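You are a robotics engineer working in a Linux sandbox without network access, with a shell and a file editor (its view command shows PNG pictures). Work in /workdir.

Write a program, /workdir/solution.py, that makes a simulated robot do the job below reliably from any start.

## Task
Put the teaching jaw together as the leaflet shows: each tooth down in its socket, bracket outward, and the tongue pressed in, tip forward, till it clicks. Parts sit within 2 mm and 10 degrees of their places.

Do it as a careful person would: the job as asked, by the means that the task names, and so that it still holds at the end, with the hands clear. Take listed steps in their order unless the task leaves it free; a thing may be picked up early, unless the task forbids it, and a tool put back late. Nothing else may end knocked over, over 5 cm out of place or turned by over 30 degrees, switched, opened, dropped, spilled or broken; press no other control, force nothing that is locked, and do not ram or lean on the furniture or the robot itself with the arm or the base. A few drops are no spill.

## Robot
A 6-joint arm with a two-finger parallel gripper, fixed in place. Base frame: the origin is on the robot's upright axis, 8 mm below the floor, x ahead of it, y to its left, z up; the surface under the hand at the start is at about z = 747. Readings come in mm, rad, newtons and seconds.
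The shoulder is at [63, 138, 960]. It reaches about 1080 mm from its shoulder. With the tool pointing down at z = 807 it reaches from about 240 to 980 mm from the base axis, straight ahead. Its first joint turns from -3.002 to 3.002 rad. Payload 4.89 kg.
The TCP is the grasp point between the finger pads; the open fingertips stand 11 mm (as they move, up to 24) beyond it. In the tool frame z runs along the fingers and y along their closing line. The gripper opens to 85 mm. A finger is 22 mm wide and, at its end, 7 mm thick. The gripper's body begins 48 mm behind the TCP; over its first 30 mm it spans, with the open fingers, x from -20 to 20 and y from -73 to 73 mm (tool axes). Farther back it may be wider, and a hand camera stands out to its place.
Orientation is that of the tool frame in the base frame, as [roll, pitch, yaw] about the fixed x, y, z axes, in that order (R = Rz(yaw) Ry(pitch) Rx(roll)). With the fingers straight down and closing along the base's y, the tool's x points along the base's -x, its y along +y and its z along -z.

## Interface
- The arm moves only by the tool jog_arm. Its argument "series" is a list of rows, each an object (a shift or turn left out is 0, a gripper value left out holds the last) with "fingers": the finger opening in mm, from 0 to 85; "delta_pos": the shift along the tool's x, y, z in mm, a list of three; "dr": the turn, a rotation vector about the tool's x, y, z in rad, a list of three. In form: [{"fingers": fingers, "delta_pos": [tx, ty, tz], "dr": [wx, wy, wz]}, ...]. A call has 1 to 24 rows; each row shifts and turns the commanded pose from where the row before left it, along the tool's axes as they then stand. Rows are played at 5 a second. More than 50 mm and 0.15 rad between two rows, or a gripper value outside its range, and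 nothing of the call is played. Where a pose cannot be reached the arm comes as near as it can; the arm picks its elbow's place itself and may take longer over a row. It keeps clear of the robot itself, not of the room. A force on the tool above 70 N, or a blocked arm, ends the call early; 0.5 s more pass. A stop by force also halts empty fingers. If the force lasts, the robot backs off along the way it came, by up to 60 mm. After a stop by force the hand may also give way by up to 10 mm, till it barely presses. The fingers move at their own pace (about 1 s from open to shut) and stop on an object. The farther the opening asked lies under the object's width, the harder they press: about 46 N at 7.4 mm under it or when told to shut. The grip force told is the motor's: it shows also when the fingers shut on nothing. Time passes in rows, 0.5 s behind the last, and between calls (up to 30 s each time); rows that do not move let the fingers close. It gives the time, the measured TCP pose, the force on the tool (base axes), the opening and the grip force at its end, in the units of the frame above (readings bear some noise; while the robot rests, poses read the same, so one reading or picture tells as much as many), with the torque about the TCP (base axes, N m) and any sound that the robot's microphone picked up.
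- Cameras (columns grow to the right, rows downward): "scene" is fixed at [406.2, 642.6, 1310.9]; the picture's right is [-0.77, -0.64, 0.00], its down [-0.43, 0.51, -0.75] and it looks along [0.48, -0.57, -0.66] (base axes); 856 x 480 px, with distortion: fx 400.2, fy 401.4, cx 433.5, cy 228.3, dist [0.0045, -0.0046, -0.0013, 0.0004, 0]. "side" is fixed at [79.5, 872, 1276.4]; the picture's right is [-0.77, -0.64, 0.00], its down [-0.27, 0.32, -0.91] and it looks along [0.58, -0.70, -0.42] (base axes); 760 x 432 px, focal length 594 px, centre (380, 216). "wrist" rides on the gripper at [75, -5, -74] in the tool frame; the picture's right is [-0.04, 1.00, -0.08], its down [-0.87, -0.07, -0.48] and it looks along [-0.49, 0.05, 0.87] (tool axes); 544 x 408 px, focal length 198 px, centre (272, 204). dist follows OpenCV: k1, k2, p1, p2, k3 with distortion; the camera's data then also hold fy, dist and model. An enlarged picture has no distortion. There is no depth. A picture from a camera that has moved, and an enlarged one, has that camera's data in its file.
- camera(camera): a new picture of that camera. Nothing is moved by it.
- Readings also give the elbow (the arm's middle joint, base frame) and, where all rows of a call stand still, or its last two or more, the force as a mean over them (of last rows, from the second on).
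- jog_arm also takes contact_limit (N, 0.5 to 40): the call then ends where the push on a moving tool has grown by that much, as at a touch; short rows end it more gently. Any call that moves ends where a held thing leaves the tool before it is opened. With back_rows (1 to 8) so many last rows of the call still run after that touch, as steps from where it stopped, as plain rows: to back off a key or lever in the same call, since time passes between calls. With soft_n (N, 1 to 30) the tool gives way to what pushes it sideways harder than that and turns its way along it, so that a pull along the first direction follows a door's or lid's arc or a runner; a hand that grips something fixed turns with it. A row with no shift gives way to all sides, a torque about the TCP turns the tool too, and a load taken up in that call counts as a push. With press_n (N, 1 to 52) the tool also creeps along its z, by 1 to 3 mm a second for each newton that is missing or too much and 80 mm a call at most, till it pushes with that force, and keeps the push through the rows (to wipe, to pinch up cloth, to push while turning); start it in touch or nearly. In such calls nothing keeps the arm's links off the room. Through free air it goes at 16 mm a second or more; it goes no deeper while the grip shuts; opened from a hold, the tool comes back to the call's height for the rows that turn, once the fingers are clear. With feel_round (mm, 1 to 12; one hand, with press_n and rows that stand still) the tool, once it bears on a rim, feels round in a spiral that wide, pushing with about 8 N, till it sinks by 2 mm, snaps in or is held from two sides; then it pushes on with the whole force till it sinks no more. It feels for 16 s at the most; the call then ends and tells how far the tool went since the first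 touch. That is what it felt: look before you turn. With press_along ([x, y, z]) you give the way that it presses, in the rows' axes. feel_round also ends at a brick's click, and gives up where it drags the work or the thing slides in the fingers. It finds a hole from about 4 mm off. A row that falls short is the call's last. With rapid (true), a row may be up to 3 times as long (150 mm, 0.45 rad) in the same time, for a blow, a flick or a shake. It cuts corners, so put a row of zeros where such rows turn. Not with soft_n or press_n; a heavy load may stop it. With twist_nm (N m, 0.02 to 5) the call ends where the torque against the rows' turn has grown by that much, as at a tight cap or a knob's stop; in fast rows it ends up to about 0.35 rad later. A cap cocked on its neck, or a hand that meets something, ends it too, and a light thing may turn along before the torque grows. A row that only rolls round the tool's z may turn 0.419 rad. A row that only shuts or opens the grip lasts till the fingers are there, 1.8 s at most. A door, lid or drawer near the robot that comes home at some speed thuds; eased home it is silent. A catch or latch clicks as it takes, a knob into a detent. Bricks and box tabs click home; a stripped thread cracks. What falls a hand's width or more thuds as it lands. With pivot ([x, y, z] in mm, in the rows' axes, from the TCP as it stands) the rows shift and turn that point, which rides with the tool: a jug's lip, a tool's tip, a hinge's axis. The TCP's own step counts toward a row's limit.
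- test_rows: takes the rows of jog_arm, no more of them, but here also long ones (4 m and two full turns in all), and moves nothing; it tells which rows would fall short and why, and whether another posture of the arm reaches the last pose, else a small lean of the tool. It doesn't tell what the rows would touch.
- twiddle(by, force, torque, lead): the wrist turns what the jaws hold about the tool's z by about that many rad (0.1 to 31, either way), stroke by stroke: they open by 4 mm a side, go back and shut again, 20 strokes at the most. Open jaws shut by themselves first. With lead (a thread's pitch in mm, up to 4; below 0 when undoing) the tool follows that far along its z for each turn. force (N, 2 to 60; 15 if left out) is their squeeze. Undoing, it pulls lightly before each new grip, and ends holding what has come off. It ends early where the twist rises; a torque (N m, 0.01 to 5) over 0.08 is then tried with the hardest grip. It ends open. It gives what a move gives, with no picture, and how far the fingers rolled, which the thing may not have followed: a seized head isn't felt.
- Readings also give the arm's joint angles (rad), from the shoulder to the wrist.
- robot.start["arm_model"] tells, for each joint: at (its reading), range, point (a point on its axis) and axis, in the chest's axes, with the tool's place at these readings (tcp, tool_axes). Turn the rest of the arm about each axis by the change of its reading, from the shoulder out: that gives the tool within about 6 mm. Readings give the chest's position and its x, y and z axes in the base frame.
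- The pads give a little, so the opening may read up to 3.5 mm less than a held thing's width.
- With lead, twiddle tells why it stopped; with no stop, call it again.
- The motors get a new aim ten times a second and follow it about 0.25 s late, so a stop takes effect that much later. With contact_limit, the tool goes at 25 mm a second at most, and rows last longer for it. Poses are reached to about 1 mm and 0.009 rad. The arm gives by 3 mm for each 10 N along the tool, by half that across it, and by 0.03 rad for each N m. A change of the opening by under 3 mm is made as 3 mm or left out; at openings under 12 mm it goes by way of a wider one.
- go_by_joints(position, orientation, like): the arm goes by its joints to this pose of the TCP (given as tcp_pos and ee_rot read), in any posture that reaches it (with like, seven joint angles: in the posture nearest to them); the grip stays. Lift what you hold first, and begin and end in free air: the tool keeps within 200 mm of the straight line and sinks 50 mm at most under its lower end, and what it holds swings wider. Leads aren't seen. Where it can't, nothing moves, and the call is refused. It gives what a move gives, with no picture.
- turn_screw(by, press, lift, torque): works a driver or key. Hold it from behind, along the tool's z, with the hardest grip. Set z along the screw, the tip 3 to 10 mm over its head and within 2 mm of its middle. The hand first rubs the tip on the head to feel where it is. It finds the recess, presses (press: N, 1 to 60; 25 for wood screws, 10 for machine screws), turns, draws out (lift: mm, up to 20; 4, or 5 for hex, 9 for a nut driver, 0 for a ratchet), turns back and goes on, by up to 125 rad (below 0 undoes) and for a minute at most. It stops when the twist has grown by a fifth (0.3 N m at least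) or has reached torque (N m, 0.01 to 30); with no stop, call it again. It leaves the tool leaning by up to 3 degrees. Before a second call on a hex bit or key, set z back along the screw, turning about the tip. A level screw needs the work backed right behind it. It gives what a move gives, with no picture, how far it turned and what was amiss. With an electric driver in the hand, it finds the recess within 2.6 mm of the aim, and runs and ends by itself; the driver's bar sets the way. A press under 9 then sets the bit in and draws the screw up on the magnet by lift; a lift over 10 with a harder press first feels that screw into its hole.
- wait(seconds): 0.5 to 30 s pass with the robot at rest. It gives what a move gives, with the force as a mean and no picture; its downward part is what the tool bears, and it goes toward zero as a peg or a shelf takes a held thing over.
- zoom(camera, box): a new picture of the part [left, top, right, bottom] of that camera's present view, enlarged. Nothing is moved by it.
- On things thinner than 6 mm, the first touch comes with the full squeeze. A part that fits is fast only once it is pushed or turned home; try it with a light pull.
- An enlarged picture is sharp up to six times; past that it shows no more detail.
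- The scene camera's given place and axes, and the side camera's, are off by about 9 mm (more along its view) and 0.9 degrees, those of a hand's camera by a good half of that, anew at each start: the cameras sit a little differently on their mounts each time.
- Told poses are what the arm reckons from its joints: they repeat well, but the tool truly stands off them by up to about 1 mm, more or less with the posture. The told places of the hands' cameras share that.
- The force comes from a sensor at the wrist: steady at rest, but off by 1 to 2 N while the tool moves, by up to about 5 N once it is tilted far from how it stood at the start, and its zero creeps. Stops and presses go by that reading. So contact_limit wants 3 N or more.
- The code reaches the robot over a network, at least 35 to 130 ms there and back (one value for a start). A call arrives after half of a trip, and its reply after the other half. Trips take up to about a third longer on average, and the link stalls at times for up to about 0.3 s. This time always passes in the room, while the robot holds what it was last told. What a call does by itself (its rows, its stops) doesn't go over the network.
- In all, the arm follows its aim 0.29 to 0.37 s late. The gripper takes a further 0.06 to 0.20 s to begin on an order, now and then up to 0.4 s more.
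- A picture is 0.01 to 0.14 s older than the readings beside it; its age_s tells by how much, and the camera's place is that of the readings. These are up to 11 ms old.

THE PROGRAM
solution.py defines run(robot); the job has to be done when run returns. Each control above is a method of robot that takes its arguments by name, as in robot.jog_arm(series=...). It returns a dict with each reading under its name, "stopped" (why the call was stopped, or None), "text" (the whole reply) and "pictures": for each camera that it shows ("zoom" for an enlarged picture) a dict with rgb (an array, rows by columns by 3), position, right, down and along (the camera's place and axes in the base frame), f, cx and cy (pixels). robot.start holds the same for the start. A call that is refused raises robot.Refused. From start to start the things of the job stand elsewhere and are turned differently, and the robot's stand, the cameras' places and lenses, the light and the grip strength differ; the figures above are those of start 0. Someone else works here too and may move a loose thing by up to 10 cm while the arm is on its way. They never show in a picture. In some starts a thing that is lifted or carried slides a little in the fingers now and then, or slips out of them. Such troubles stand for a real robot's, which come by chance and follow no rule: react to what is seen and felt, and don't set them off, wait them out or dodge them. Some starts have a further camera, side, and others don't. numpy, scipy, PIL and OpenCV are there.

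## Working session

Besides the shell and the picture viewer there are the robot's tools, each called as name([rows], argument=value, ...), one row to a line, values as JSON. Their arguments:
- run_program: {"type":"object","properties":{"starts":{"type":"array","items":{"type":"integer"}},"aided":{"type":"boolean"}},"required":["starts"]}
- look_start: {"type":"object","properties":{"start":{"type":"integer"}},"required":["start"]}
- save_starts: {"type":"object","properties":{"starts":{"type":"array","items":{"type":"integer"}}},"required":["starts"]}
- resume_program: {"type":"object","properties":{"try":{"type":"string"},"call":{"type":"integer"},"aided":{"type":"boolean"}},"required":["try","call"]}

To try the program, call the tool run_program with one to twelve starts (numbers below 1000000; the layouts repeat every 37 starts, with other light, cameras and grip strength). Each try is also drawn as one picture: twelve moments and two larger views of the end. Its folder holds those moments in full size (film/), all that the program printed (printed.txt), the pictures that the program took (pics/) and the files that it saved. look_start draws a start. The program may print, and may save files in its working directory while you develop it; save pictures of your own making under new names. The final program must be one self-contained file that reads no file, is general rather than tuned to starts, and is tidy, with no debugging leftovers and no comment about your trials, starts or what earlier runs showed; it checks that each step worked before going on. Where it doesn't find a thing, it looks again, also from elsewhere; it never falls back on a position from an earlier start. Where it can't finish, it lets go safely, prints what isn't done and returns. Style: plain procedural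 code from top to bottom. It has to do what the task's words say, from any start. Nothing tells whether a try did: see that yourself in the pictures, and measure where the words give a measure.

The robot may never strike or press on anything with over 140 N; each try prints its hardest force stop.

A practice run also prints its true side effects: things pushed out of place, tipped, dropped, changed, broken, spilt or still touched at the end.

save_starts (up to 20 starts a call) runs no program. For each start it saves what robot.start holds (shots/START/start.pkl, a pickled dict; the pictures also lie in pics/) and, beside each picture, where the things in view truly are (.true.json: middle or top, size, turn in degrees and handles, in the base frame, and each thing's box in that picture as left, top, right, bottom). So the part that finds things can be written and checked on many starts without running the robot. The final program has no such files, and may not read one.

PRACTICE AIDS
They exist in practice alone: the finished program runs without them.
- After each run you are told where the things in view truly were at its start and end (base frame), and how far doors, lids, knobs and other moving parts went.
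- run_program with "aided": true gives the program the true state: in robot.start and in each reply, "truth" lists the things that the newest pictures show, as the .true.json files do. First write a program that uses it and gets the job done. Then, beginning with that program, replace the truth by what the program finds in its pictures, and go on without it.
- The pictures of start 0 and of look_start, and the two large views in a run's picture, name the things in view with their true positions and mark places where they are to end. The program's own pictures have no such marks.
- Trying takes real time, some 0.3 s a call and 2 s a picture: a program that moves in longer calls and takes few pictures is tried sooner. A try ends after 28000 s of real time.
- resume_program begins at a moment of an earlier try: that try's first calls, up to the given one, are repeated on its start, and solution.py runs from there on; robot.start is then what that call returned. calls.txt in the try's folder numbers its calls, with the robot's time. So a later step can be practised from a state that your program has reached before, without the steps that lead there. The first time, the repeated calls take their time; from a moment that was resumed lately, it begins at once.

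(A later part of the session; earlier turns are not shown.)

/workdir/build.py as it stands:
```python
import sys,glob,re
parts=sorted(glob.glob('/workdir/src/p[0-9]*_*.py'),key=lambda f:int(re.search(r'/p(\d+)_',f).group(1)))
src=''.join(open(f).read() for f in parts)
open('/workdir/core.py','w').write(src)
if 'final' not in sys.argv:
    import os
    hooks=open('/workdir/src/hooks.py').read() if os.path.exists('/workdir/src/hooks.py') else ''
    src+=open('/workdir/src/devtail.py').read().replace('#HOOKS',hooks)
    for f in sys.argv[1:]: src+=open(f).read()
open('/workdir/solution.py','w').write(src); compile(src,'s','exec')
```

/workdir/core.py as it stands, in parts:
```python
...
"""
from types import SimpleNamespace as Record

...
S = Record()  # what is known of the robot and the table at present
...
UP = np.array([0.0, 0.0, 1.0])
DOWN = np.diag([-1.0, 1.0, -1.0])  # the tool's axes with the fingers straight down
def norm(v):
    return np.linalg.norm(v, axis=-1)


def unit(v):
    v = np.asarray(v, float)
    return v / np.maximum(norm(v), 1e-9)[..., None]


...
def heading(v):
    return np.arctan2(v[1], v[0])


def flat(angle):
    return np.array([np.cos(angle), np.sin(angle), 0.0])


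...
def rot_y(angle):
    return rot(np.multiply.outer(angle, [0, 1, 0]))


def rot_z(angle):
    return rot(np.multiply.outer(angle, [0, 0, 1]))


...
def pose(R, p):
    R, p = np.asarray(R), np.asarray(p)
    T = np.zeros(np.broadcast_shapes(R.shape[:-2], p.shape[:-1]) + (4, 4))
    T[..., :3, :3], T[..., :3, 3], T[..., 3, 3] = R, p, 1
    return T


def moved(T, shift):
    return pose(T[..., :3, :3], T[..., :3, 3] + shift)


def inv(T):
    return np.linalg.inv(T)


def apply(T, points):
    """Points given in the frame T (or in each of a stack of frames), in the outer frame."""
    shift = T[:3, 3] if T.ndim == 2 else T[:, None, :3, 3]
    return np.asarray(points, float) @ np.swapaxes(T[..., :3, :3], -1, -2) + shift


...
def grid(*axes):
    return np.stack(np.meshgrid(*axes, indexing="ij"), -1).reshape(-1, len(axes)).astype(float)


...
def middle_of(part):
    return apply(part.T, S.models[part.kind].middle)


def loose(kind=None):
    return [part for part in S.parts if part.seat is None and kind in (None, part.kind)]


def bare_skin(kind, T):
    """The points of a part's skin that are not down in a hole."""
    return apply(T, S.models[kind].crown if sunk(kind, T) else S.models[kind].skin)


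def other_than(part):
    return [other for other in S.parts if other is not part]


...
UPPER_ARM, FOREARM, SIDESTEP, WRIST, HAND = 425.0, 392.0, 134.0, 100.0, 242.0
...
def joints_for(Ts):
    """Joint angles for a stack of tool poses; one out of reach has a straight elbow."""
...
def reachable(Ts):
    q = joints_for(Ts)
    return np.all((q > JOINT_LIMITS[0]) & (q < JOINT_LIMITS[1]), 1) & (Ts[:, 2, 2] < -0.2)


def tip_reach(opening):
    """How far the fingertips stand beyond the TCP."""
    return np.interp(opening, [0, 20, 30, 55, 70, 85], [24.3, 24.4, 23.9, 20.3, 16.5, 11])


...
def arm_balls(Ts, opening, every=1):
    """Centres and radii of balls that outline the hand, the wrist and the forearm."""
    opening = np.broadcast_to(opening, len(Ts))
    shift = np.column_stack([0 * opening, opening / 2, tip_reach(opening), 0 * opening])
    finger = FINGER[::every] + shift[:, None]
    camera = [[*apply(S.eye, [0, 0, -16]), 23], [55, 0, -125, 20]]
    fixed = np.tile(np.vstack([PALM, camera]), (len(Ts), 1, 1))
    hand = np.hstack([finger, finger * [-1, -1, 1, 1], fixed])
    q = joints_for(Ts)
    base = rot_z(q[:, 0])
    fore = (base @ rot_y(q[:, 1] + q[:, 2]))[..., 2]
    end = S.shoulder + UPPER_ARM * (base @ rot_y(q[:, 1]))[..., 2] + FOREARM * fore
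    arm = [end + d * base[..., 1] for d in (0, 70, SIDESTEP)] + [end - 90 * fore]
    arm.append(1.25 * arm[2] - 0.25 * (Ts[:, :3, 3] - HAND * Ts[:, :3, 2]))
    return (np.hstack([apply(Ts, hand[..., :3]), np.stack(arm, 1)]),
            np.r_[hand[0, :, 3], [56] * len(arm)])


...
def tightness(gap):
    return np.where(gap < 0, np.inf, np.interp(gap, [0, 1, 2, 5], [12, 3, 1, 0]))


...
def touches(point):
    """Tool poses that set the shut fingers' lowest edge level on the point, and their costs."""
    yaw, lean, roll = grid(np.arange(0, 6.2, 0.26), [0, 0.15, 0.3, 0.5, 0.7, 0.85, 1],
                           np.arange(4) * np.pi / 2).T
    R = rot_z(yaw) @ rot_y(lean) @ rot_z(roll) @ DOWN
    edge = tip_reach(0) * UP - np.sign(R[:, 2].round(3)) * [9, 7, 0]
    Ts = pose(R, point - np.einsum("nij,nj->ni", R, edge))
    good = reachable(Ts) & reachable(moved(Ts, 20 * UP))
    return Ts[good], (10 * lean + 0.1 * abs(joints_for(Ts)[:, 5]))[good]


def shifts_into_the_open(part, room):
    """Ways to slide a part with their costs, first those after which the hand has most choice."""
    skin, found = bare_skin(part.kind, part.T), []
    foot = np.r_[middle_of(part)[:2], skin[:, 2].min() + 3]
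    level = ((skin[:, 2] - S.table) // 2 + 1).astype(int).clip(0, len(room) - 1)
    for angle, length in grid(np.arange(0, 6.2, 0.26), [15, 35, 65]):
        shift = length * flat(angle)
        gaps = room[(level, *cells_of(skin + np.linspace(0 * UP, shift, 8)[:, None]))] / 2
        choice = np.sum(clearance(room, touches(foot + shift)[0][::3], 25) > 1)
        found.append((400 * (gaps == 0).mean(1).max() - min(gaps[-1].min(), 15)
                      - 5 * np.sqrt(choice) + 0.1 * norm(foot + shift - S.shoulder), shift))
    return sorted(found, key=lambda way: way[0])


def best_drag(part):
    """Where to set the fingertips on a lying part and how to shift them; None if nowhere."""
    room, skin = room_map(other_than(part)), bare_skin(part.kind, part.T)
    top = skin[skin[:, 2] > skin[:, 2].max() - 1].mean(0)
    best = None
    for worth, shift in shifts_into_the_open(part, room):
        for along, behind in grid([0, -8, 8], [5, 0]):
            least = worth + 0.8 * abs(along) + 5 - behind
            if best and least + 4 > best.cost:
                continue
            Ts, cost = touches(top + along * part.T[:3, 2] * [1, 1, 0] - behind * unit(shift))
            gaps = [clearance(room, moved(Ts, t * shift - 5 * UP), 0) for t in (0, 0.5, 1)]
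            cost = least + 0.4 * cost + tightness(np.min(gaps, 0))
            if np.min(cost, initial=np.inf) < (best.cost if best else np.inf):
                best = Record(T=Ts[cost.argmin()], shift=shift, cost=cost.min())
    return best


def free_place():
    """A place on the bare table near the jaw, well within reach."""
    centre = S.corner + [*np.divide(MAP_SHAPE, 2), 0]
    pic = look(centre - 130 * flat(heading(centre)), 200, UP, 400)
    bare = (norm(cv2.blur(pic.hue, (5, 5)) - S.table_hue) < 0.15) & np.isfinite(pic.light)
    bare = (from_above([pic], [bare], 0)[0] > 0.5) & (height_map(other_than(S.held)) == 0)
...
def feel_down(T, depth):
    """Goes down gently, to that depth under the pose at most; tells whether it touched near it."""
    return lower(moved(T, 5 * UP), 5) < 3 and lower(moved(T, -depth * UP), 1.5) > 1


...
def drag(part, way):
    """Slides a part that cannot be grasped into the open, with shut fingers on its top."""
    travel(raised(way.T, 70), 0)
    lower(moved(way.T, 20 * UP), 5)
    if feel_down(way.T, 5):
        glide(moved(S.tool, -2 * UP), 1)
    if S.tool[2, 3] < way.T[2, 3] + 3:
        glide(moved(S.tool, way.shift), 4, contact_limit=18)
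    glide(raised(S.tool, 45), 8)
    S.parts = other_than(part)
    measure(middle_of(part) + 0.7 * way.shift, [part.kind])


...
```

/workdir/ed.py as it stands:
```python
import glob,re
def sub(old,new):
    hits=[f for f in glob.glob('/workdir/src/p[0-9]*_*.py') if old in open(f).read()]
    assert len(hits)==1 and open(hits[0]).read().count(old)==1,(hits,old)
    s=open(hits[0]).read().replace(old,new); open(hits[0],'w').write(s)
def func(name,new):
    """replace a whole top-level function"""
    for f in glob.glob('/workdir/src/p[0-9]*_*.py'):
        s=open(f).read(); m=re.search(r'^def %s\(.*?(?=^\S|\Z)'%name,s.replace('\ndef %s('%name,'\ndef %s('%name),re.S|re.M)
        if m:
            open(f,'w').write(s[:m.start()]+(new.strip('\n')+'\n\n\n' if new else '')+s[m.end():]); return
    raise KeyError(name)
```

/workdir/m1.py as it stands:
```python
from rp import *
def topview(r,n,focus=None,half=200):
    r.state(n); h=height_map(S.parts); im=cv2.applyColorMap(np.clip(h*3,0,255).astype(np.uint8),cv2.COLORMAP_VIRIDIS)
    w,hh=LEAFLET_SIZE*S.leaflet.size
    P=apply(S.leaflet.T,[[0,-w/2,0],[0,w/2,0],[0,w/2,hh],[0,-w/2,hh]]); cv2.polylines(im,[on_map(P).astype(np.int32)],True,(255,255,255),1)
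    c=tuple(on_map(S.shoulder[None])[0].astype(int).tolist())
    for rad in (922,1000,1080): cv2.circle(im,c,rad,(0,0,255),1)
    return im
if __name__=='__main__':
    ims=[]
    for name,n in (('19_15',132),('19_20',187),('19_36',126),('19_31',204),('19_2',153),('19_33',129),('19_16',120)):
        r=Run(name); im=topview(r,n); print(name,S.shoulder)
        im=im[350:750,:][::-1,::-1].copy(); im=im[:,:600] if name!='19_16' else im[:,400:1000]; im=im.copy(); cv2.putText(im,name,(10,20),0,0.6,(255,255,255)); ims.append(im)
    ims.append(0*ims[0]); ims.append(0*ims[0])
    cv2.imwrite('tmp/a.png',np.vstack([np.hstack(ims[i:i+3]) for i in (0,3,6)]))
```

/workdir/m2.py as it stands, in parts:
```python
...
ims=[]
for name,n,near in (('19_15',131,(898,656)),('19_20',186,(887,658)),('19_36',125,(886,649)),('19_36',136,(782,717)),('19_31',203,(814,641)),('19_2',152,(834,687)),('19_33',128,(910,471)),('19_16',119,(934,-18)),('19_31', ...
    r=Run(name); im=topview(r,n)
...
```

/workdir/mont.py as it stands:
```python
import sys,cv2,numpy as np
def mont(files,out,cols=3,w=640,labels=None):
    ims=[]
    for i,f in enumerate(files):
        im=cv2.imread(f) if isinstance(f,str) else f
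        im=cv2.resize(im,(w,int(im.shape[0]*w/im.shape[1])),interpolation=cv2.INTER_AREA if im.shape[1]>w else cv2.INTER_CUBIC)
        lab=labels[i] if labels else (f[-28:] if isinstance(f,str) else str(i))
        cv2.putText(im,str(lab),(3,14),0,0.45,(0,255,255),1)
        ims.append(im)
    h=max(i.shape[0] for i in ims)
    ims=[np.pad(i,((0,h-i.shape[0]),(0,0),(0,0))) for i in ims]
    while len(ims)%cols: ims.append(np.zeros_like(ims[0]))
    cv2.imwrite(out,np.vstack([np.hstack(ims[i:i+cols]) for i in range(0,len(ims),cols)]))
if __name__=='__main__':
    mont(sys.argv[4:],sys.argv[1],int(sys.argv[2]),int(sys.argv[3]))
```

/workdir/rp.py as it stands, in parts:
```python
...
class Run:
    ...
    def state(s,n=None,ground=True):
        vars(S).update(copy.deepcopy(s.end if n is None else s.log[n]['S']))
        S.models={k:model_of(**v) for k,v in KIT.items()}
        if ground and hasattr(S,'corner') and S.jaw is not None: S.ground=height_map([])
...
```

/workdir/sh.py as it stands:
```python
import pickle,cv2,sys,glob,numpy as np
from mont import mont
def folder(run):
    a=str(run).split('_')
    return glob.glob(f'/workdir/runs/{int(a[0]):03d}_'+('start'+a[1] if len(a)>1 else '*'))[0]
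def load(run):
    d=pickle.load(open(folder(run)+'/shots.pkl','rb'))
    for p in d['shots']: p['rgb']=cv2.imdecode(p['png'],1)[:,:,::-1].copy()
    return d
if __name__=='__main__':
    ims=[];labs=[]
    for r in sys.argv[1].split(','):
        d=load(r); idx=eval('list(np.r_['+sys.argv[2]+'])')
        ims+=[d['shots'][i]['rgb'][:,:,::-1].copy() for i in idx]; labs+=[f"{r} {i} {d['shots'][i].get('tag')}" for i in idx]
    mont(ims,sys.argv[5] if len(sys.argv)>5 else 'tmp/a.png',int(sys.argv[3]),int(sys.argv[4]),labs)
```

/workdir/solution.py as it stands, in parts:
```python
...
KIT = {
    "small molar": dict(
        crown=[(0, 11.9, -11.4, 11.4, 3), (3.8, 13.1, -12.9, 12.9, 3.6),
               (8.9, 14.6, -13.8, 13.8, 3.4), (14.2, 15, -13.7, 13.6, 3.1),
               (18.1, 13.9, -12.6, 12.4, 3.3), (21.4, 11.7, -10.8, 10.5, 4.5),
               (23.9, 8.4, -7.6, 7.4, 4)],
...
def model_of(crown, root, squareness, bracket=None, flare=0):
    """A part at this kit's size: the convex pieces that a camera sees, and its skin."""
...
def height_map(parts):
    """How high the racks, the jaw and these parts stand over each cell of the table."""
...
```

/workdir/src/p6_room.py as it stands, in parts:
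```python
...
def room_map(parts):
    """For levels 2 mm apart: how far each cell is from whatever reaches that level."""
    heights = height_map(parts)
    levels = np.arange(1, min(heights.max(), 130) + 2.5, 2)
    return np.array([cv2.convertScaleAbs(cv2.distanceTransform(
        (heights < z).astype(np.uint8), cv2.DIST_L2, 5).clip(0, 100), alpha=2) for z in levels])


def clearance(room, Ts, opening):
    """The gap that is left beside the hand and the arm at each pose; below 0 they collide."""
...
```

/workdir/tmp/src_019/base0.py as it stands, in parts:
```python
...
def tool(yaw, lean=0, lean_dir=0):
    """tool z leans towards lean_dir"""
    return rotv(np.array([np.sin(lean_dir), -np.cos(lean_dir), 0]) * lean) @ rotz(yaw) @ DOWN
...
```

```bash
cd /workdir && cat > m3.py <<'E'
from m1 import *
r=Run('19_36'); r.state(170); part=min(loose(),key=lambda p:norm(middle_of(p)[:2]-(900,660))); room=room_map(other_than(part))
print(S.table,S.shoulder)
a=heading(middle_of(part)-S.shoulder)
for lean in (0.7,0.8,0.9,1,1.1,1.2):
  for roll in range(4):
    best=(0,)
    for dy in np.arange(-0.4,0.41,0.05):
        R=rot_z(a+np.pi+dy)@rot_y(lean)@rot_z(roll*np.pi/2)@DOWN; edge=tip_reach(0)*UP-np.sign(R[2].round(3))*[9,7,0]
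        ds=np.arange(1030,1100,0.5); P=S.shoulder*[1,1,0]+ds[:,None]*flat(a)+(S.table+12)*UP
        Ts=pose(R,P-R@edge); ok=reachable(Ts)
        if ok.any() and ds[ok].max()>best[0]: best=(ds[ok].max(),round(dy,2),ds[joints_for(Ts)[:,2]>0.01].max(),clearance(room,Ts[ok][-1:],0)[0].round(1))
    print(lean,roll,[float(b) for b in best])
r=Run('19_16'); r.state(119); part=min(loose(),key=lambda p:norm(middle_of(p)[:2]-(934,-18))); print(apply(inv(S.leaflet.T),middle_of(part)),S.leaflet.size,part.T[:3,2])
im=topview(r,119); cv2.imwrite('tmp/a.png',im[400:800,100:700][::-1,::-1])
E
python3 m3.py; grep -B3 -A12 "best_drag" runs/019_start16/dlog.txt | cut -c1-170
```

```text
736.8328945275991 [ 59.91  -0.01 960.2 ]
0.7 0 [1063.0, 0.05, 1065.5, 11.1]
0.7 1 [1064.5, -0.0, 1067.0, -26.9]
0.7 2 [1063.0, -0.0, 1065.5, -25.8]
0.7 3 [1064.5, -0.0, 1067.0, -26.9]
0.8 0 [1074.0, 0.05, 1077.0, -16.1]
0.8 1 [1075.5, -0.0, 1078.0, -26.9]
0.8 2 [1074.0, -0.0, 1076.5, -25.8]
0.8 3 [1075.5, -0.0, 1078.0, -26.9]
0.9 0 [1081.5, 0.1, 1084.0, -40.1]
0.9 1 [1083.0, 0.05, 1085.5, -38.6]
0.9 2 [1082.0, 0.05, 1084.5, -1.0]
0.9 3 [1083.0, 0.05, 1085.5, -38.6]
1 0 [1085.5, 0.1, 1088.0, -1.0]
1 1 [1086.5, -0.0, 1089.0, -1.0]
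1 2 [1085.5, -0.0, 1088.0, -1.0]
1 3 [1086.5, -0.0, 1089.0, -1.0]
1.1 0 [1084.0, 0.15, 1087.0, -1.0]
1.1 1 [1086.0, -0.0, 1088.5, -1.0]
1.1 2 [1085.5, -0.0, 1088.0, -1.0]
1.1 3 [1086.0, -0.0, 1088.5, -1.0]
1.2 0 [1078.0, 0.2, 1081.0, -1.0]
1.2 1 [1082.0, -0.0, 1084.5, -1.0]
1.2 2 [1081.5, -0.0, 1084.5, -1.0]
1.2 3 [1082.0, -0.0, 1084.5, -1.0]
[  15.3  -218.94   18.5 ] 1.0591209893655091 [0.82 0.55 0.15]
insert c316 #115 seat 5 lean 0 rel [0.4 0.7 5. ] 0deg 0.4s
inspect c324 #117 miss 0.4 score 0.79 [-0.1 -0.6 -0.4] 3deg | seen  d[-1.2 -0.4 -1.3] tilt 3/0 yaw 0 | seat  d[-0.5  0.5 -0.8] tilt 0/0 yaw 0 0.1s
best_grasp c330 #120 incisor [934.2 -17.9 754.8] tilt 81: cost 17.1 lean 0 w 10.8 +14 y[ 0.7  0.7 -0. ] z[ 0.7 -0.7 -0.2] at [  2.5  -2.4 -18.8] 1.1s
  ! best_drag c330 #120 the hand cannot get at a loose incisor
  ident #127 [1140.8  -76.3  757.2] None 2.2s
  ident #130 [916.3 -27.9 757. ] incisor 0.70  d[-0.7 -0.5 -1.1] tilt 81/81  0.4s
survey c334 #121 lack [0, 0, 0, 0, 0, 0] racks 2 4.5s
best_grasp c359 #133 incisor [934.6 513.6 752.7] tilt 83: cost 5.6 lean 44 w 18.9 +8 y[0. 1. 0.] z[ 0.6 -0.  -0.8] at [-2.2 -0.8  4.5] 1.0s
check_hold c367 #134 [ 0.1  0.2 -0.3] 2deg | was  d[-1.  -0.  -0.4] tilt 0/1 yaw -1 | now  d[-0.7  0.5 -0.7] tilt 1/1 yaw -1 | open 16.8 0.0s
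insert c365 #134 seat 1 lean 39 rel [-0.6  0.4 12. ] 0deg 0.3s
inspect c374 #136 miss 0.1 score 0.83 [-0.5 -0.6 -0.1] 3deg | seen  d[-0.7 -0.5 -0.5] tilt 2/0 yaw 0 | seat  d[ 0.   0.5 -0.3] tilt 0/0 yaw 0 0.1s
best_grasp c380 #139 incisor [755.  575.  753.2] tilt 83: cost 10.6 lean 0 w 18.9 +6 y[0.1 1.  0.2] z[ 1.  -0.  -0.1] at [ 5.3 -1.7 11.2] 1.2s
insert c386 #140 seat None lean 0 rel False 0.3s
  ident #141 [506.7 227.7 753.7] incisor 0.83  d[ 0.4  0.3 -0.1] tilt 82/83  0.1s
lay_down c386 #140 done 0.7s
best_grasp c399 #144 incisor [934.2 -18.  755. ] tilt 81: cost 24.9 lean 0 w 10.8 +14 y[0.7 0.7 0. ] z[ 0.7 -0.7 -0.1] at [  2.6  -2.5 -18.8] 0.9s
```

View /workdir/tmp/a.png

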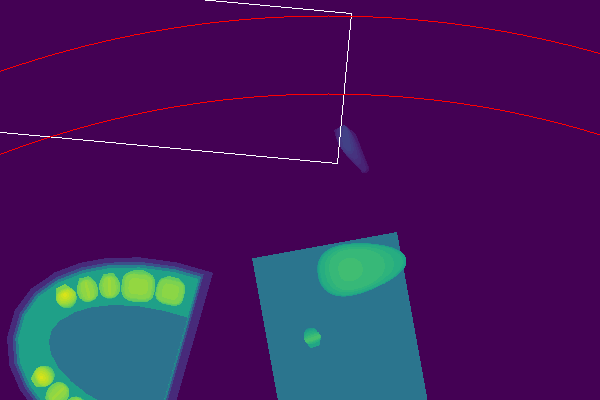

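```bash
cd /workdir && cat > e.py <<'E'
from ed import *
sub('''    arm = [end + d * base[..., 1] for d in (0, 70, SIDESTEP)] + [end - 90 * fore]
    arm.append(1.25 * arm[2] - 0.25 * (Ts[:, :3, 3] - HAND * Ts[:, :3, 2]))''','''    arm = [end + d * base[..., 1] for d in (SIDESTEP, 86, 38, -10)]
    arm += [end - d * fore for d in (55, 110, 180)]
    arm.append(1.25 * arm[0] - 0.25 * (Ts[:, :3, 3] - HAND * Ts[:, :3, 2]))''')
sub("[56] * len(arm)","[47] * len(arm)")
sub('''    yaw, lean, roll = grid(np.arange(0, 6.2, 0.26), [0, 0.15, 0.3, 0.5, 0.7, 0.85, 1],
                           np.arange(4) * np.pi / 2).T
''','''    yaw, lean, roll = grid(heading(point - S.shoulder) + np.arange(24) * np.pi / 12,
                           [0, 0.15, 0.3, 0.45, 0.6, 0.7, 0.76, 0.81, 0.86, 0.95],
                           np.arange(4) * np.pi / 2).T
''')
func('best_drag','''
def best_drag(part):
    """Where to set the fingertips on a lying part and how to shift them; None if nowhere."""
    room, skin = room_map(other_than(part)), bare_skin(part.kind, part.T)
    lengthwise = (skin - skin[skin[:, 2].argmax()]) @ flat(heading(part.T[:, 2]))
    ridge = []
    for along in (0, -7, 7, -14, 14, -22, -30):
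        band = skin[abs(lengthwise - along) < 2.5]
        if len(band):
            ridge.append((0.8 * abs(along), band[band[:, 2] > band[:, 2].max() - 0.7].mean(0)))
    best = None
    for worth, shift in shifts_into_the_open(part, room)[:30]:
        for (offside, top), behind in product(ridge, (5, 0)):
            least = worth + offside + 5 - behind
            if best and least + 4 > best.cost:
                continue
            Ts, cost = touches(top - behind * unit(shift))
            gaps = [clearance(room, moved(Ts, t * shift - 5 * UP), 0) for t in (0, 0.5, 1)]
            cost = least + 0.4 * cost + tightness(np.min(gaps, 0))
            if np.min(cost, initial=np.inf) < (best.cost if best else np.inf):
                best = Record(T=Ts[cost.argmin()], shift=shift, cost=cost.min())
    return best
''')
sub("from types import","from itertools import product\nfrom types import")
E
python3 e.py && python3 build.py && sed -i "s/('19_31',358,/('19_31',247,/; s/('19_15',183,/('19_15',167,/" m2.py && python3 m2.py
```

```text
19_15 [897.76 656.48 744.57] dist 1064 grasp None drag (array([ 16.4 , -30.92,   0.  ]), '92 lean 44', array([ 7.08, -0.67, 15.6 ])) 1.5 0.8s
    after None
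19_20 [887.19 657.98 754.7 ] dist 1057 grasp 10.8 drag (array([-18.74, -62.24,   0.  ]), '76 lean 40', array([-5.16, 15.77, 15.16])) 1.7 0.7s
    after 2.9
19_36 [885.97 649.19 745.04] dist 1051 grasp None drag (array([ -2.1 , -64.97,   0.  ]), '84 lean 34', array([ 7.17, -2.7 , 14.59])) 1.4 0.6s
    after 8.1
19_36 [782.44 717.65 744.51] dist 1018 grasp 35.1 drag (array([-62.44,  18.06,   0.  ]), '75 lean 26', array([ 0.6 ,  7.68, 13.47])) 1.4 0.7s
    after 5.2
19_31 [814.12 641.71 748.12] dist 990 grasp 9.1 drag (array([-55.7 ,  33.51,   0.  ]), '64 lean 17', array([ 0.52,  9.15, 12.07])) 1.5 0.7s
    after 3.4
19_2 [834.42 687.62 753.43] dist 1036 grasp None drag (array([-62.44,  18.06,   0.  ]), '79 lean 34', array([20.97,  0.68, 14.66])) 1.4 0.7s
    after 5.3
19_33 [910.68 471.71 738.93] dist 973 grasp 11.0 drag (array([-47.19, -44.7 ,   0.  ]), '36 lean 17', array([19.07, 14.94, 12.27])) 1.5 0.7s
    after 1.3
19_16 [934.16 -17.95 754.8 ] dist 875 grasp 34.1 drag (array([-34.11, -55.33,   0.  ]), '53 lean 9', array([-24.37, -15.6 ,   3.68])) 1.6 2.7s
    after 3.6
19_31 [859.24 621.16 746.8 ] dist 1012 grasp None drag None 1.5 3.9s
19_15 [790.59  95.97 783.18] dist 737 grasp 0.9 drag (array([-18.74, -62.24,   0.  ]), '-23 lean 0', array([ 0.87,  4.01, 14.63])) 2.2 1.0s
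    after 0.9
19_36 [899.92 659.67 744.81] dist 1068 grasp None drag (array([-10.89, -10.32,   0.  ]), '101 lean 44', array([10.38, -5.34, 15.7 ])) 1.4 0.9s
    after None
19_20 [891.95 661.65 754.88] dist 1063 grasp None drag (array([-18.74, -62.24,   0.  ]), '83 lean 40', array([-5.66, 12.43, 15.22])) 1.7 0.7s
    after 4.9
```

View /workdir/tmp/a.png

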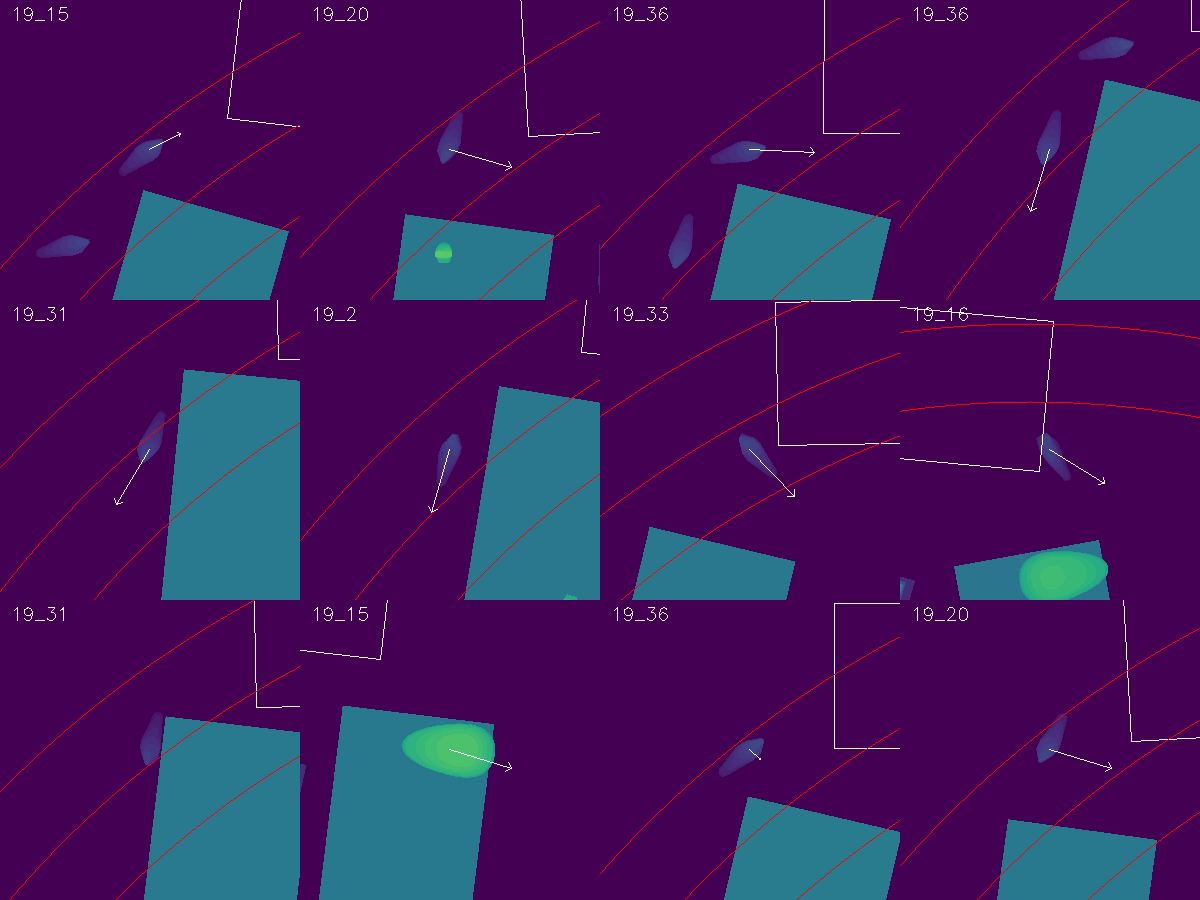

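```bash
cd /workdir && sed -n '/best_grasp c530/,/best_drag c632/p' runs/019_start31/dlog.txt | cut -c1-190; python3 - <<'E'
from rp import *
r=Run('19_31')
for n in range(200,250):
    t=[t for t in r.log[n]['truth'] if 'incisor' in t['name'] and t['centre'][1]>580 and t['centre'][0]>780]
    if t: print(n,r.log[n]['call'],r.log[n]['who'][-3:],t[0]['centre'],t[0]['yaw'])
E
```

```text
best_grasp c530 #204 incisor [814.1 641.7 748.1] tilt 83: cost 12.8 lean 33 w 19.2 +6 y[ 0.   1.  -0.2] z[ 0.8 -0.1 -0.6] at [-3.3 -1.7 12.5] 1.3s
best_drag c530 #204 lean 20 shift [-42.4  15.1   0. ] 0.7s
lower c532 #204 short 8.3 F[-2.2  0.5  1. ] 0.0s
  ident #204 [784.4 652.3 748.1] incisor 0.78  d[-1.7  0.8  0.4] tilt 82/83  0.2s
best_grasp c541 #207 incisor [814.3 642.3 747.9] tilt 82: cost 12.4 lean 33 w 20.0 +6 y[-0.1  1.  -0.2] z[ 0.8 -0.  -0.6] at [-3.3 -2.5  9.6] 1.3s
  ! pick c541 #207 the fingers missed the incisor
  ident #215 [869.2 618.9 751.5] None 3.1s
survey c552 #209 lack [0, 0, 0, 0, 1, 0] racks 1 5.1s
  ident #224 [866.  618.  753.1] None 2.8s
survey c571 #218 lack [0, 0, 0, 0, 1, 0] racks 2 4.9s
  ident #233 [359.2 294.4 752.9] None 2.9s
  ident #236 [869.6 618.6 752.9] incisor 0.53  d[-0.8 -0.6 -0.3] tilt 84/84  2.7s
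  ident #239 [729.2 185.  766.5] None 0.0s
  ident #242 [709.1 188.  763.7] None 0.0s
  ident #245 [641.6 223.9 765.1] None 0.0s
survey c589 #227 lack [0, 0, 0, 0, 1, 0] racks 2 8.8s
best_grasp c632 #248 incisor [859.2 621.2 746.8] tilt 84: None 1.2s
  ! best_drag c632 #248 the hand cannot get at a loose incisor
200 519 ['g', 'jaw_unmoved', 'photo'] [826.0, 638.0, 746.0] -176.0
201 526 ['close_looks', 'look', 'photo'] [826.0, 638.0, 746.0] -176.0
202 528 ['close_looks', 'look', 'photo'] [826.0, 638.0, 746.0] -176.0
203 530 ['check_jaw', 'look', 'photo'] [826.0, 638.0, 746.0] -176.0
204 537 ['close_looks', 'look', 'photo'] [827.0, 638.0, 746.0] -176.0
205 539 ['close_looks', 'look', 'photo'] [827.0, 638.0, 746.0] -176.0
206 541 ['close_looks', 'look', 'photo'] [827.0, 638.0, 746.0] -176.0
207 544 ['pick', 'glance', 'photo'] [827.0, 638.0, 746.0] -176.0
208 552 ['check_jaw', 'look', 'photo'] [871.0, 618.0, 746.0] 24.0
209 554 ['survey', 'look', 'photo'] [871.0, 618.0, 746.0] 24.0
210 556 ['survey', 'look', 'photo'] [871.0, 618.0, 746.0] 24.0
211 558 ['survey', 'look', 'photo'] [871.0, 618.0, 746.0] 24.0
212 560 ['survey', 'look', 'photo'] [871.0, 618.0, 746.0] 24.0
213 562 ['survey', 'look', 'photo'] [871.0, 618.0, 746.0] 24.0
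214 564 ['survey', 'look', 'photo'] [871.0, 618.0, 746.0] 24.0
215 566 ['close_looks', 'look', 'photo'] [871.0, 618.0, 746.0] 24.0
216 568 ['close_looks', 'look', 'photo'] [871.0, 618.0, 746.0] 24.0
217 571 ['close_looks', 'look', 'photo'] [871.0, 618.0, 746.0] 24.0
218 573 ['survey', 'look', 'photo'] [871.0, 618.0, 746.0] 24.0
219 575 ['survey', 'look', 'photo'] [871.0, 618.0, 746.0] 24.0
220 577 ['survey', 'look', 'photo'] [871.0, 618.0, 746.0] 24.0
221 579 ['survey', 'look', 'photo'] [871.0, 618.0, 746.0] 24.0
222 581 ['survey', 'look', 'photo'] [871.0, 618.0, 746.0] 24.0
223 583 ['survey', 'look', 'photo'] [871.0, 618.0, 746.0] 24.0
224 585 ['close_looks', 'look', 'photo'] [871.0, 618.0, 746.0] 24.0
225 587 ['close_looks', 'look', 'photo'] [871.0, 618.0, 746.0] 24.0
226 589 ['close_looks', 'look', 'photo'] [871.0, 618.0, 746.0] 24.0
227 591 ['survey', 'look', 'photo'] [871.0, 618.0, 746.0] 24.0
228 593 ['survey', 'look', 'photo'] [871.0, 618.0, 746.0] 24.0
229 595 ['survey', 'look', 'photo'] [871.0, 618.0, 746.0] 24.0
230 597 ['survey', 'look', 'photo'] [871.0, 618.0, 746.0] 24.0
231 599 ['survey', 'look', 'photo'] [871.0, 618.0, 746.0] 24.0
232 601 ['survey', 'look', 'photo'] [871.0, 618.0, 746.0] 24.0
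233 603 ['close_looks', 'look', 'photo'] [871.0, 618.0, 746.0] 24.0
234 605 ['close_looks', 'look', 'photo'] [871.0, 618.0, 746.0] 24.0
235 607 ['close_looks', 'look', 'photo'] [871.0, 618.0, 746.0] 24.0
236 609 ['close_looks', 'look', 'photo'] [871.0, 618.0, 746.0] 24.0
237 611 ['close_looks', 'look', 'photo'] [871.0, 618.0, 746.0] 24.0
238 613 ['close_looks', 'look', 'photo'] [871.0, 618.0, 746.0] 24.0
239 616 ['close_looks', 'look', 'photo'] [871.0, 618.0, 746.0] 24.0
240 618 ['close_looks', 'look', 'photo'] [871.0, 618.0, 746.0] 24.0
241 620 ['close_looks', 'look', 'photo'] [871.0, 618.0, 746.0] 24.0
242 622 ['close_looks', 'look', 'photo'] [871.0, 618.0, 746.0] 24.0
243 624 ['close_looks', 'look', 'photo'] [871.0, 618.0, 746.0] 24.0
244 626 ['close_looks', 'look', 'photo'] [871.0, 618.0, 746.0] 24.0
245 628 ['close_looks', 'look', 'photo'] [871.0, 618.0, 746.0] 24.0
246 630 ['close_looks', 'look', 'photo'] [871.0, 618.0, 746.0] 24.0
247 632 ['close_looks', 'look', 'photo'] [871.0, 618.0, 746.0] 24.0
248 636 ['check_jaw', 'look', 'photo'] [871.0, 618.0, 746.0] 24.0
249 638 ['survey', 'look', 'photo'] [871.0, 618.0, 746.0] 24.0
```

```bash
cd /workdir && cat > e.py <<'E'
from ed import *
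func('touches','''
def touches(point, asides=(0,)):
    """Tool poses that set the shut fingers' lowest edge level on the point, and their costs."""
    yaw, lean, roll, aside = grid(heading(point - S.shoulder) + np.arange(24) * np.pi / 12,
                                  [0, 0.15, 0.3, 0.45, 0.6, 0.7, 0.76, 0.81, 0.86, 0.95],
                                  np.arange(4) * np.pi / 2, asides).T
    R = rot_z(yaw) @ rot_y(lean) @ rot_z(roll) @ DOWN
    slope = np.sign(R[:, 2, :2].round(3))
    edge = np.c_[np.where(slope, -slope * [9, 7], aside[:, None]), tip_reach(0 * aside)]
    Ts = pose(R, point - np.einsum("nij,nj->ni", R, edge))
    good = reachable(Ts) & reachable(moved(Ts, 20 * UP))
    return Ts[good], (10 * lean + abs(aside) + 0.1 * abs(joints_for(Ts)[:, 5]))[good]
''')
sub("touches(top - behind * unit(shift))","touches(top - behind * unit(shift), (0, -6, 6))")
sub('''        found.append((400 * (gaps == 0).mean(1).max() - min(gaps[-1].min(), 15)
                      - 5 * np.sqrt(choice) + 0.1 * norm(foot + shift - S.shoulder), shift))''','''        stretch = np.interp(norm((foot + shift - S.shoulder)[:2]), [600, 1020, 1120], [0, 40, 110])
        found.append((400 * (gaps == 0).mean(1).max() - min(gaps[-1].min(), 15)
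                      - 5 * np.sqrt(choice) + stretch, shift))''')
sub('''            gaps = [clearance(room, moved(Ts, t * shift - 5 * UP), 0) for t in (0, 0.5, 1)]
            cost = least + 0.4 * cost + tightness(np.min(gaps, 0))
''','''            cost = least + 0.4 * cost
            for t in (0, 0.5, 1):
                cost = cost + 0.5 * tightness(clearance(room, moved(Ts, t * shift - 4 * UP), 0))
                Ts, cost = Ts[np.isfinite(cost)], cost[np.isfinite(cost)]
''')
sub('''            if np.min(cost, initial=np.inf) < (best.cost if best else np.inf):''','''            if len(cost) and (not best or cost.min() < best.cost):''')
sub("if feel_down(way.T, 5):","if feel_down(way.T, 4):")
E
python3 e.py && python3 build.py && sed -i "s/('19_15',167,/('19_15',161,/" m2.py && python3 m2.py; cat runs/019_start15/calls.txt | sed -n '361,365p'
```

```text
19_15 [897.76 656.48 744.57] dist 1064 grasp None drag (array([ -2.1 , -64.97,   0.  ]), '29 lean 44', array([14.21, -8.76, 15.6 ])) 1.5 0.6s
    after 11.5
19_20 [887.19 657.98 754.7 ] dist 1057 grasp 10.8 drag (array([-18.74, -62.24,   0.  ]), '12 lean 40', array([-5.16, 15.77, 15.16])) 1.6 0.6s
    after 2.9
19_36 [885.97 649.19 745.04] dist 1051 grasp None drag (array([ -2.1 , -64.97,   0.  ]), '19 lean 34', array([ 7.17, -2.7 , 14.59])) 1.6 0.6s
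    after 8.1
19_36 [782.44 717.65 744.51] dist 1018 grasp 35.1 drag (array([-62.44,  18.06,   0.  ]), '11 lean 26', array([ 0.6 ,  7.68, 13.47])) 1.6 0.7s
    after 5.2
19_31 [814.12 641.71 748.12] dist 990 grasp 9.1 drag (array([-55.7 ,  33.51,   0.  ]), '-0 lean 17', array([ 0.52,  9.15, 12.07])) 1.5 0.7s
    after 3.4
19_2 [834.42 687.62 753.43] dist 1036 grasp None drag (array([-62.44,  18.06,   0.  ]), '15 lean 34', array([20.97,  0.68, 14.66])) 1.4 0.7s
    after 5.3
19_33 [910.68 471.71 738.93] dist 973 grasp 11.0 drag (array([-47.19, -44.7 ,   0.  ]), '-29 lean 17', array([19.07, 14.94, 12.27])) 1.5 0.7s
    after 1.3
19_16 [934.16 -17.95 754.8 ] dist 875 grasp 34.1 drag (array([-34.11, -55.33,   0.  ]), '-14 lean 9', array([-14.85, -14.41,   3.38])) 1.4 2.6s
    after 3.6
19_31 [859.24 621.16 746.8 ] dist 1012 grasp None drag (array([-45.21,  46.7 ,   0.  ]), '14 lean 26', array([-2.82,  5.11, 12.43])) 1.6 0.7s
    after 3.5
19_15 [903.71 658.52 744.61] dist 1070 grasp None drag None 1.9 3.1s
19_36 [899.92 659.67 744.81] dist 1068 grasp None drag (array([-14.58,  -3.54,   0.  ]), '53 lean 46', array([15.06, -4.42, 16.02])) 1.4 1.2s
    after None
19_20 [891.95 661.65 754.88] dist 1063 grasp None drag (array([-18.74, -62.24,   0.  ]), '19 lean 40', array([-5.66, 12.43, 15.22])) 1.5 0.6s
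    after 4.9
361 655.4 s zoom
362 657.1 s jog_arm
363 657.2 s zoom
364 662.5 s jog_arm
365 665.8 s jog_arm
```

```bash
cd /workdir && cat > mkres.py <<'E'
"""mkres.py 19_15:131 ... -> builds a dev solution that can resume at these pictures"""
import sys,base64,pickle,os
from rp import *
out=[]
extra=[a for a in sys.argv[1:] if a.endswith('.py')]
for a in sys.argv[1:]:
    if a in extra: continue
    name,n=a.split(':'); r=Run(name); L=r.log[int(n)]; lines=open(r.dir+'/calls.txt').read().split('\n'); lines=[l for l in lines if l[:1].isdigit()]
    zooms=[l for l in lines if l.split()[3]=='zoom'][-len(r.log):]; l=zooms[int(n)]
    out.append((float(l.split()[1]),L['S'])); print(r.dir.split('/')[-1],l,L['who'][-4:])
open('tmp/res.py','w').write('''
import base64
RES = pickle.loads(base64.b64decode(%r))
_wake = wake; _ts = take_stock
def wake(robot):
    global take_stock
    _wake(robot)
    t, s = min(RES, key=lambda r: abs(r[0] - robot.start['time']) + norm(r[1]['tool'][:3, 3] - S.tool[:3, 3]))
    if abs(t - robot.start['time']) < 30:
        vars(S).update(s); S.fronts = []; S.busy = None; S.models = {k: model_of(**v) for k, v in KIT.items()}; S.ground = height_map([])
        def once():
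            global take_stock
            take_stock = _ts
        take_stock = once
'''%base64.b64encode(pickle.dumps(out)))
os.system('python3 build.py tmp/res.py '+' '.join(extra))
E
python3 mkres.py 19_15:131 19_20:186 19_36:125 19_31:203 19_2:152 19_33:128 19_16:119; ls -la solution.py
```

```text
019_start15 363 657.2 s zoom ['check_seated', 'check_jaw', 'look', 'photo']
019_start20 476 967.7 s zoom ['check_seated', 'check_jaw', 'look', 'photo']
019_start36 343 634.8 s zoom ['check_seated', 'check_jaw', 'look', 'photo']
019_start31 530 1124.3 s zoom ['check_seated', 'check_jaw', 'look', 'photo']
019_start2 421 801.0 s zoom ['check_seated', 'check_jaw', 'look', 'photo']
019_start33 357 669.6 s zoom ['check_seated', 'check_jaw', 'look', 'photo']
019_start16 330 628.9 s zoom ['check_seated', 'check_jaw', 'look', 'photo']
-rw-r--r-- 1 agent agent 125578 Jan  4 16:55 solution.py
```

resume_program(try="019_start15", call=363, aided=true)

```text
start 15: the program ran to its end; ended at 3757 s after 1351 calls; force stops 0; side effects: tj rack left was pushed out of place; picture: runs/020_start15/film.png
truly, at the start (base frame, mm): teaching jaw middle [707.0, 364.0, 762.0], turned -102.0 degrees; incisor middle [890.0, 665.0, 742.0], turned -26.0 degrees; incisor middle [800.0, 743.0, 742.0], turned -51.0 degrees; incisor middle [555.0, 204.0, 742.0], turned 114.0 degrees; incisor middle [737.0, 167.0, 772.0], turned 91.0 degrees; canine tooth middle [756.0, 643.0, 775.0], turned -125.0 degrees; canine tooth middle [672.0, 114.0, 775.0], turned 88.0 degrees; premolar middle [700.0, 659.0, 770.0], turned 74.0 degrees; premolar middle [542.0, 312.0, 745.0], turned 180.0 degrees; premolar middle [740.0, 585.0, 770.0], turned 74.0 degrees; premolar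 middle [851.0, 253.0, 745.0], turned 102.0 degrees; large molar middle [520.0, 509.0, 762.0], turned 30.0 degrees; large molar middle [730.0, 107.0, 771.0], turned -7.0 degrees; small molar middle [679.0, 174.0, 769.0], turned -89.0 degrees; small molar middle [683.0, 601.0, 770.0], turned 84.0 degrees; model tongue middle [790.0, 96.0, 778.0], turned 175.0 degrees
truly, at the end (base frame, mm): teaching jaw middle [707.0, 364.0, 762.0], turned -102.0 degrees; incisor middle [898.0, 674.0, 742.0], turned 5.0 degrees; incisor middle [644.0, 388.0, 788.0], turned -115.0 degrees; incisor middle [640.0, 369.0, 788.0], turned -91.0 degrees; incisor middle [643.0, 351.0, 788.0], turned -68.0 degrees; canine tooth middle [671.0, 416.0, 791.0], turned -150.0 degrees; canine tooth middle [653.0, 332.0, 791.0], turned -55.0 degrees; premolar middle [715.0, 430.0, 787.0], turned -171.0 degrees; premolar middle [693.0, 425.0, 787.0], turned -166.0 degrees; premolar middle [688.0, 301.0, 787.0], turned -34.0 degrees; premolar middle [669.0, 315.0, 787.0], turned -42.0 degrees; large molar middle [714.0, 287.0, 786.0], turned -24.0 degrees; large molar middle [746.0, 432.0, 786.0], turned 179.0 degrees; small molar middle [746.0, 276.0, 785.0], turned -17.0 degrees; small molar middle [780.0, 429.0, 785.0], turned 170.0 degrees; model tongue middle [790.0, 95.0, 778.0], turned 175.0 degrees
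Looking again, since the hand cannot get at a loose incisor.
Looking again, since the hand cannot get at a loose incisor.
Looking again, since the hand cannot get at a loose incisor.
Looking again, since the hand cannot get at a loose incisor.
Looking again, since the hand cannot get at a loose incisor.
Looking again, since the hand cannot get at a loose incisor.
Looking again, since the hand cannot get at a loose incisor.
Looking again, since the hand cannot get at a loose incisor.
Looking again, since the hand cannot get at a loose incisor.
Looking again, since the hand cannot get at a loose incisor.
Looking again, since the hand cannot get at a loose incisor.
Looking again, since the hand cannot get at a loose incisor.
Looking again, since the hand cannot get at a loose incisor.
Looking again, since the hand cannot get at a loose incisor.
Looking again, since the hand cannot get at a loose incisor.
Looking again, since the hand cannot get at a loose incisor.
Looking again, since the hand cannot get at a loose incisor.
Not in place: incisor, tongue
```

```bash
cd /workdir; head -50 runs/020_start15/dlog.txt | cut -c1-190; ls runs/020_start15 runs/020_start15/film; sed -n '364,378p' runs/020_start15/calls.txt
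```

```text
best_grasp c3 #0 incisor [897.8 656.5 744.6] tilt 81: None 1.3s
best_drag c3 #0 lean 44 shift [ -2.1 -65.    0. ] from [897.8 656.5 744.6] 0.5s
  ident #0 [896.3 611.  744.6] incisor 0.79  d[ 0.1 -0.8  0.5] tilt 82/83  0.2s
best_grasp c15 #3 incisor [803.3 732.  743.9] tilt 83: cost 10.6 lean 44 w 19.3 +14 y[0.1 0.9 0.5] z[ 0.7  0.3 -0.7] at [-1.3 -0.8 10.1] 1.6s
check_hold c23 #4 [ 0.4  0.4 -1. ] 1deg | was  d[-2.8 -0.8  1.6] tilt 0/15 yaw -2 | now  d[-2.5 -0.6  0.6] tilt 0/15 yaw -2 | open 15.7 0.0s
lower c27 #6 short 8.9 F[-0.2  0.3  0.5] 0.0s
check_hold c31 #6 [ 0.3 -0.1 -0.5] 1deg | was  d[-2.3  2.8  0.3] tilt 0/16 yaw -2 | now  d[-2.   2.6 -0.2] tilt 0/16 yaw -2 | open 15.1 0.0s
check_hold c35 #8 [ 0.1 -0.  -0.1] 0deg | was  d[-1.7  2.   0.1] tilt 0/16 yaw -2 | now  d[-1.6  1.9 -0. ] tilt 0/16 yaw -2 | open 15.1 0.0s
lower c38 #9 short 5.1 F[0.3 0.2 0.9] 0.0s
check_hold c41 #9 [ 0. -0. -0.] 0deg | was  d[-1.6  1.7 -0. ] tilt 0/16 yaw -2 | now  d[-1.5  1.6 -0.1] tilt 0/16 yaw -2 | open 15.1 0.0s
lower c45 #11 short 4.9 F[-1.1  0.6  0.4] 0.0s
insert c21 #4 seat None lean 47 rel False 2.1s
  ident #12 [529.3 397.  744.4] incisor 0.84  d[ 0.1 -0.5 -0.1] tilt 82/83  0.1s
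lay_down c47 #11 done 1.0s
best_grasp c61 #15 incisor [898.4 660.3 744.1] tilt 82: None 1.2s
best_drag c61 #15 lean 44 shift [ 30.5 -57.4   0. ] from [898.4 660.3 744.1] 1.0s
lower c64 #15 short 4.4 F[ 0.2 -1.2  4.5] 0.0s
  ident #15 [919.8 620.1 744.1] incisor 0.77  d[ 0.1 -0.5  0.8] tilt 83/83  0.1s
best_grasp c75 #18 incisor [529.4 395.8 743.4] tilt 83: cost 3.4 lean 54 w 19.6 +14 y[0.1 1.  0.2] z[ 0.5  0.1 -0.9] at [-3.3  0.1  4. ] 1.6s
check_hold c83 #19 [ 0.2  0.3 -1. ] 1deg | was  d[-0.  -0.   0.6] tilt 0/1 yaw 0 | now  d[ 0.1  0.3 -0.4] tilt 0/1 yaw 0 | open 18.0 0.0s
insert c82 #19 seat 1 lean 30 rel [-0.3 -0.7  5.3] 0deg 0.4s
inspect c90 #21 miss 0.2 score 0.73 [ 0.6 -0.7 -0.2] 4deg | seen  d[ 0.9 -0.8 -0.5] tilt 3/0 yaw 0 | seat  d[-0.4  0.1 -0.3] tilt 0/0 yaw 1 0.2s
best_grasp c96 #24 incisor [899.1 665.2 744.3] tilt 83: None 1.4s
best_drag c96 #24 None 2.7s
  ident #31 [510.5 112.2 747. ] None 0.0s
  ident #34 [483.9 289.7 748.5] None 0.0s
  ident #37 [886.2 669.5 748.1] incisor 0.82  d[-0.1 -0.4  0.5] tilt 82/83  0.6s
survey c100 #25 lack [0, 0, 0, 0, 0, 0] racks 2 3.4s
best_grasp c132 #40 incisor [737.5 167.1 783.6] tilt 1: cost 3.2 lean 22 w 19.5 +14 y[0. 1. 0.] z[-0.4  0.  -0.9] at [-5.6 -0.8  8.6] 2.9s
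check_hold c140 #41 [-0.7  1.2 -0.5] 2deg | was  d[ 0.4 -1.1  0.2] tilt 0/1 yaw 5 | now  d[-0.1 -0.  -0.2] tilt 0/1 yaw 4 | open 17.7 0.0s
insert c138 #41 seat 2 lean 23 rel [-0.4  0.3 12.1] 0deg 0.5s
inspect c147 #43 miss 0.1 score 0.79 [ 1.1  0.2 -0.1] 5deg | seen  d[ 1.7  0.7 -0.4] tilt 3/0 yaw 0 | seat  d[-0.1  0.1 -0.3] tilt 0/0 yaw -2 0.2s
best_grasp c153 #46 incisor [898.9 665.3 743.9] tilt 83: None 1.3s
best_drag c153 #46 None 2.5s
  ident #53 [ 560.  -131.6  748.2] None 2.5s
  ident #56 [ 632.2 -119.5  747.6] None 0.0s
  ident #59 [ 589.7 -115.5  748.6] None 0.0s
  ident #62 [886.  667.2 747.9] incisor 0.80  d[ 0.3 -0.4  0.3] tilt 82/83  0.6s
survey c157 #47 lack [0, 0, 0, 0, 0, 0] racks 2 5.8s
best_grasp c194 #65 incisor [899.3 665.3 743.9] tilt 82: None 1.5s
best_drag c194 #65 None 3.4s
  ident #72 [886.1 669.9 747.3] incisor 0.74  d[ 0.  -0.2  0.6] tilt 82/83  0.6s
survey c198 #66 lack [0, 0, 0, 0, 0, 0] racks 2 2.8s
best_grasp c217 #75 incisor [899.  665.5 744.2] tilt 83: None 1.4s
best_drag c217 #75 None 3.3s
  ident #82 [712.7 -70.4 746.7] None 0.0s
  ident #85 [885.8 669.3 747.4] incisor 0.79  d[ 0.  -0.2  1. ] tilt 81/83  0.5s
survey c221 #76 lack [0, 0, 0, 0, 0, 0] racks 2 3.1s
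best_grasp c245 #88 incisor [899.  665.5 744.9] tilt 81: None 1.2s
best_drag c245 #88 None 2.7s
runs/020_start15:
calls.txt
dlog.txt
film
film.png
log.pkl
pics
printed.txt
solution.py

runs/020_start15/film:
00_0s.png
01_82s.png
02_179s.png
03_358s.png
04_685s.png
05_947s.png
06_1304s.png
07_1786s.png
08_2445s.png
09_2860s.png
10_3342s.png
11_3757s.png
364 657.3 s camera
365 658.8 s wait
366 659.7 s jog_arm
367 665.0 s jog_arm
368 667.7 s jog_arm
369 669.1 s jog_arm
370 671.2 s jog_arm
371 675.2 s jog_arm
372 677.1 s jog_arm
373 680.0 s jog_arm
374 680.0 s zoom
375 685.2 s jog_arm
376 685.2 s zoom
377 689.4 s jog_arm
378 689.4 s zoom
```

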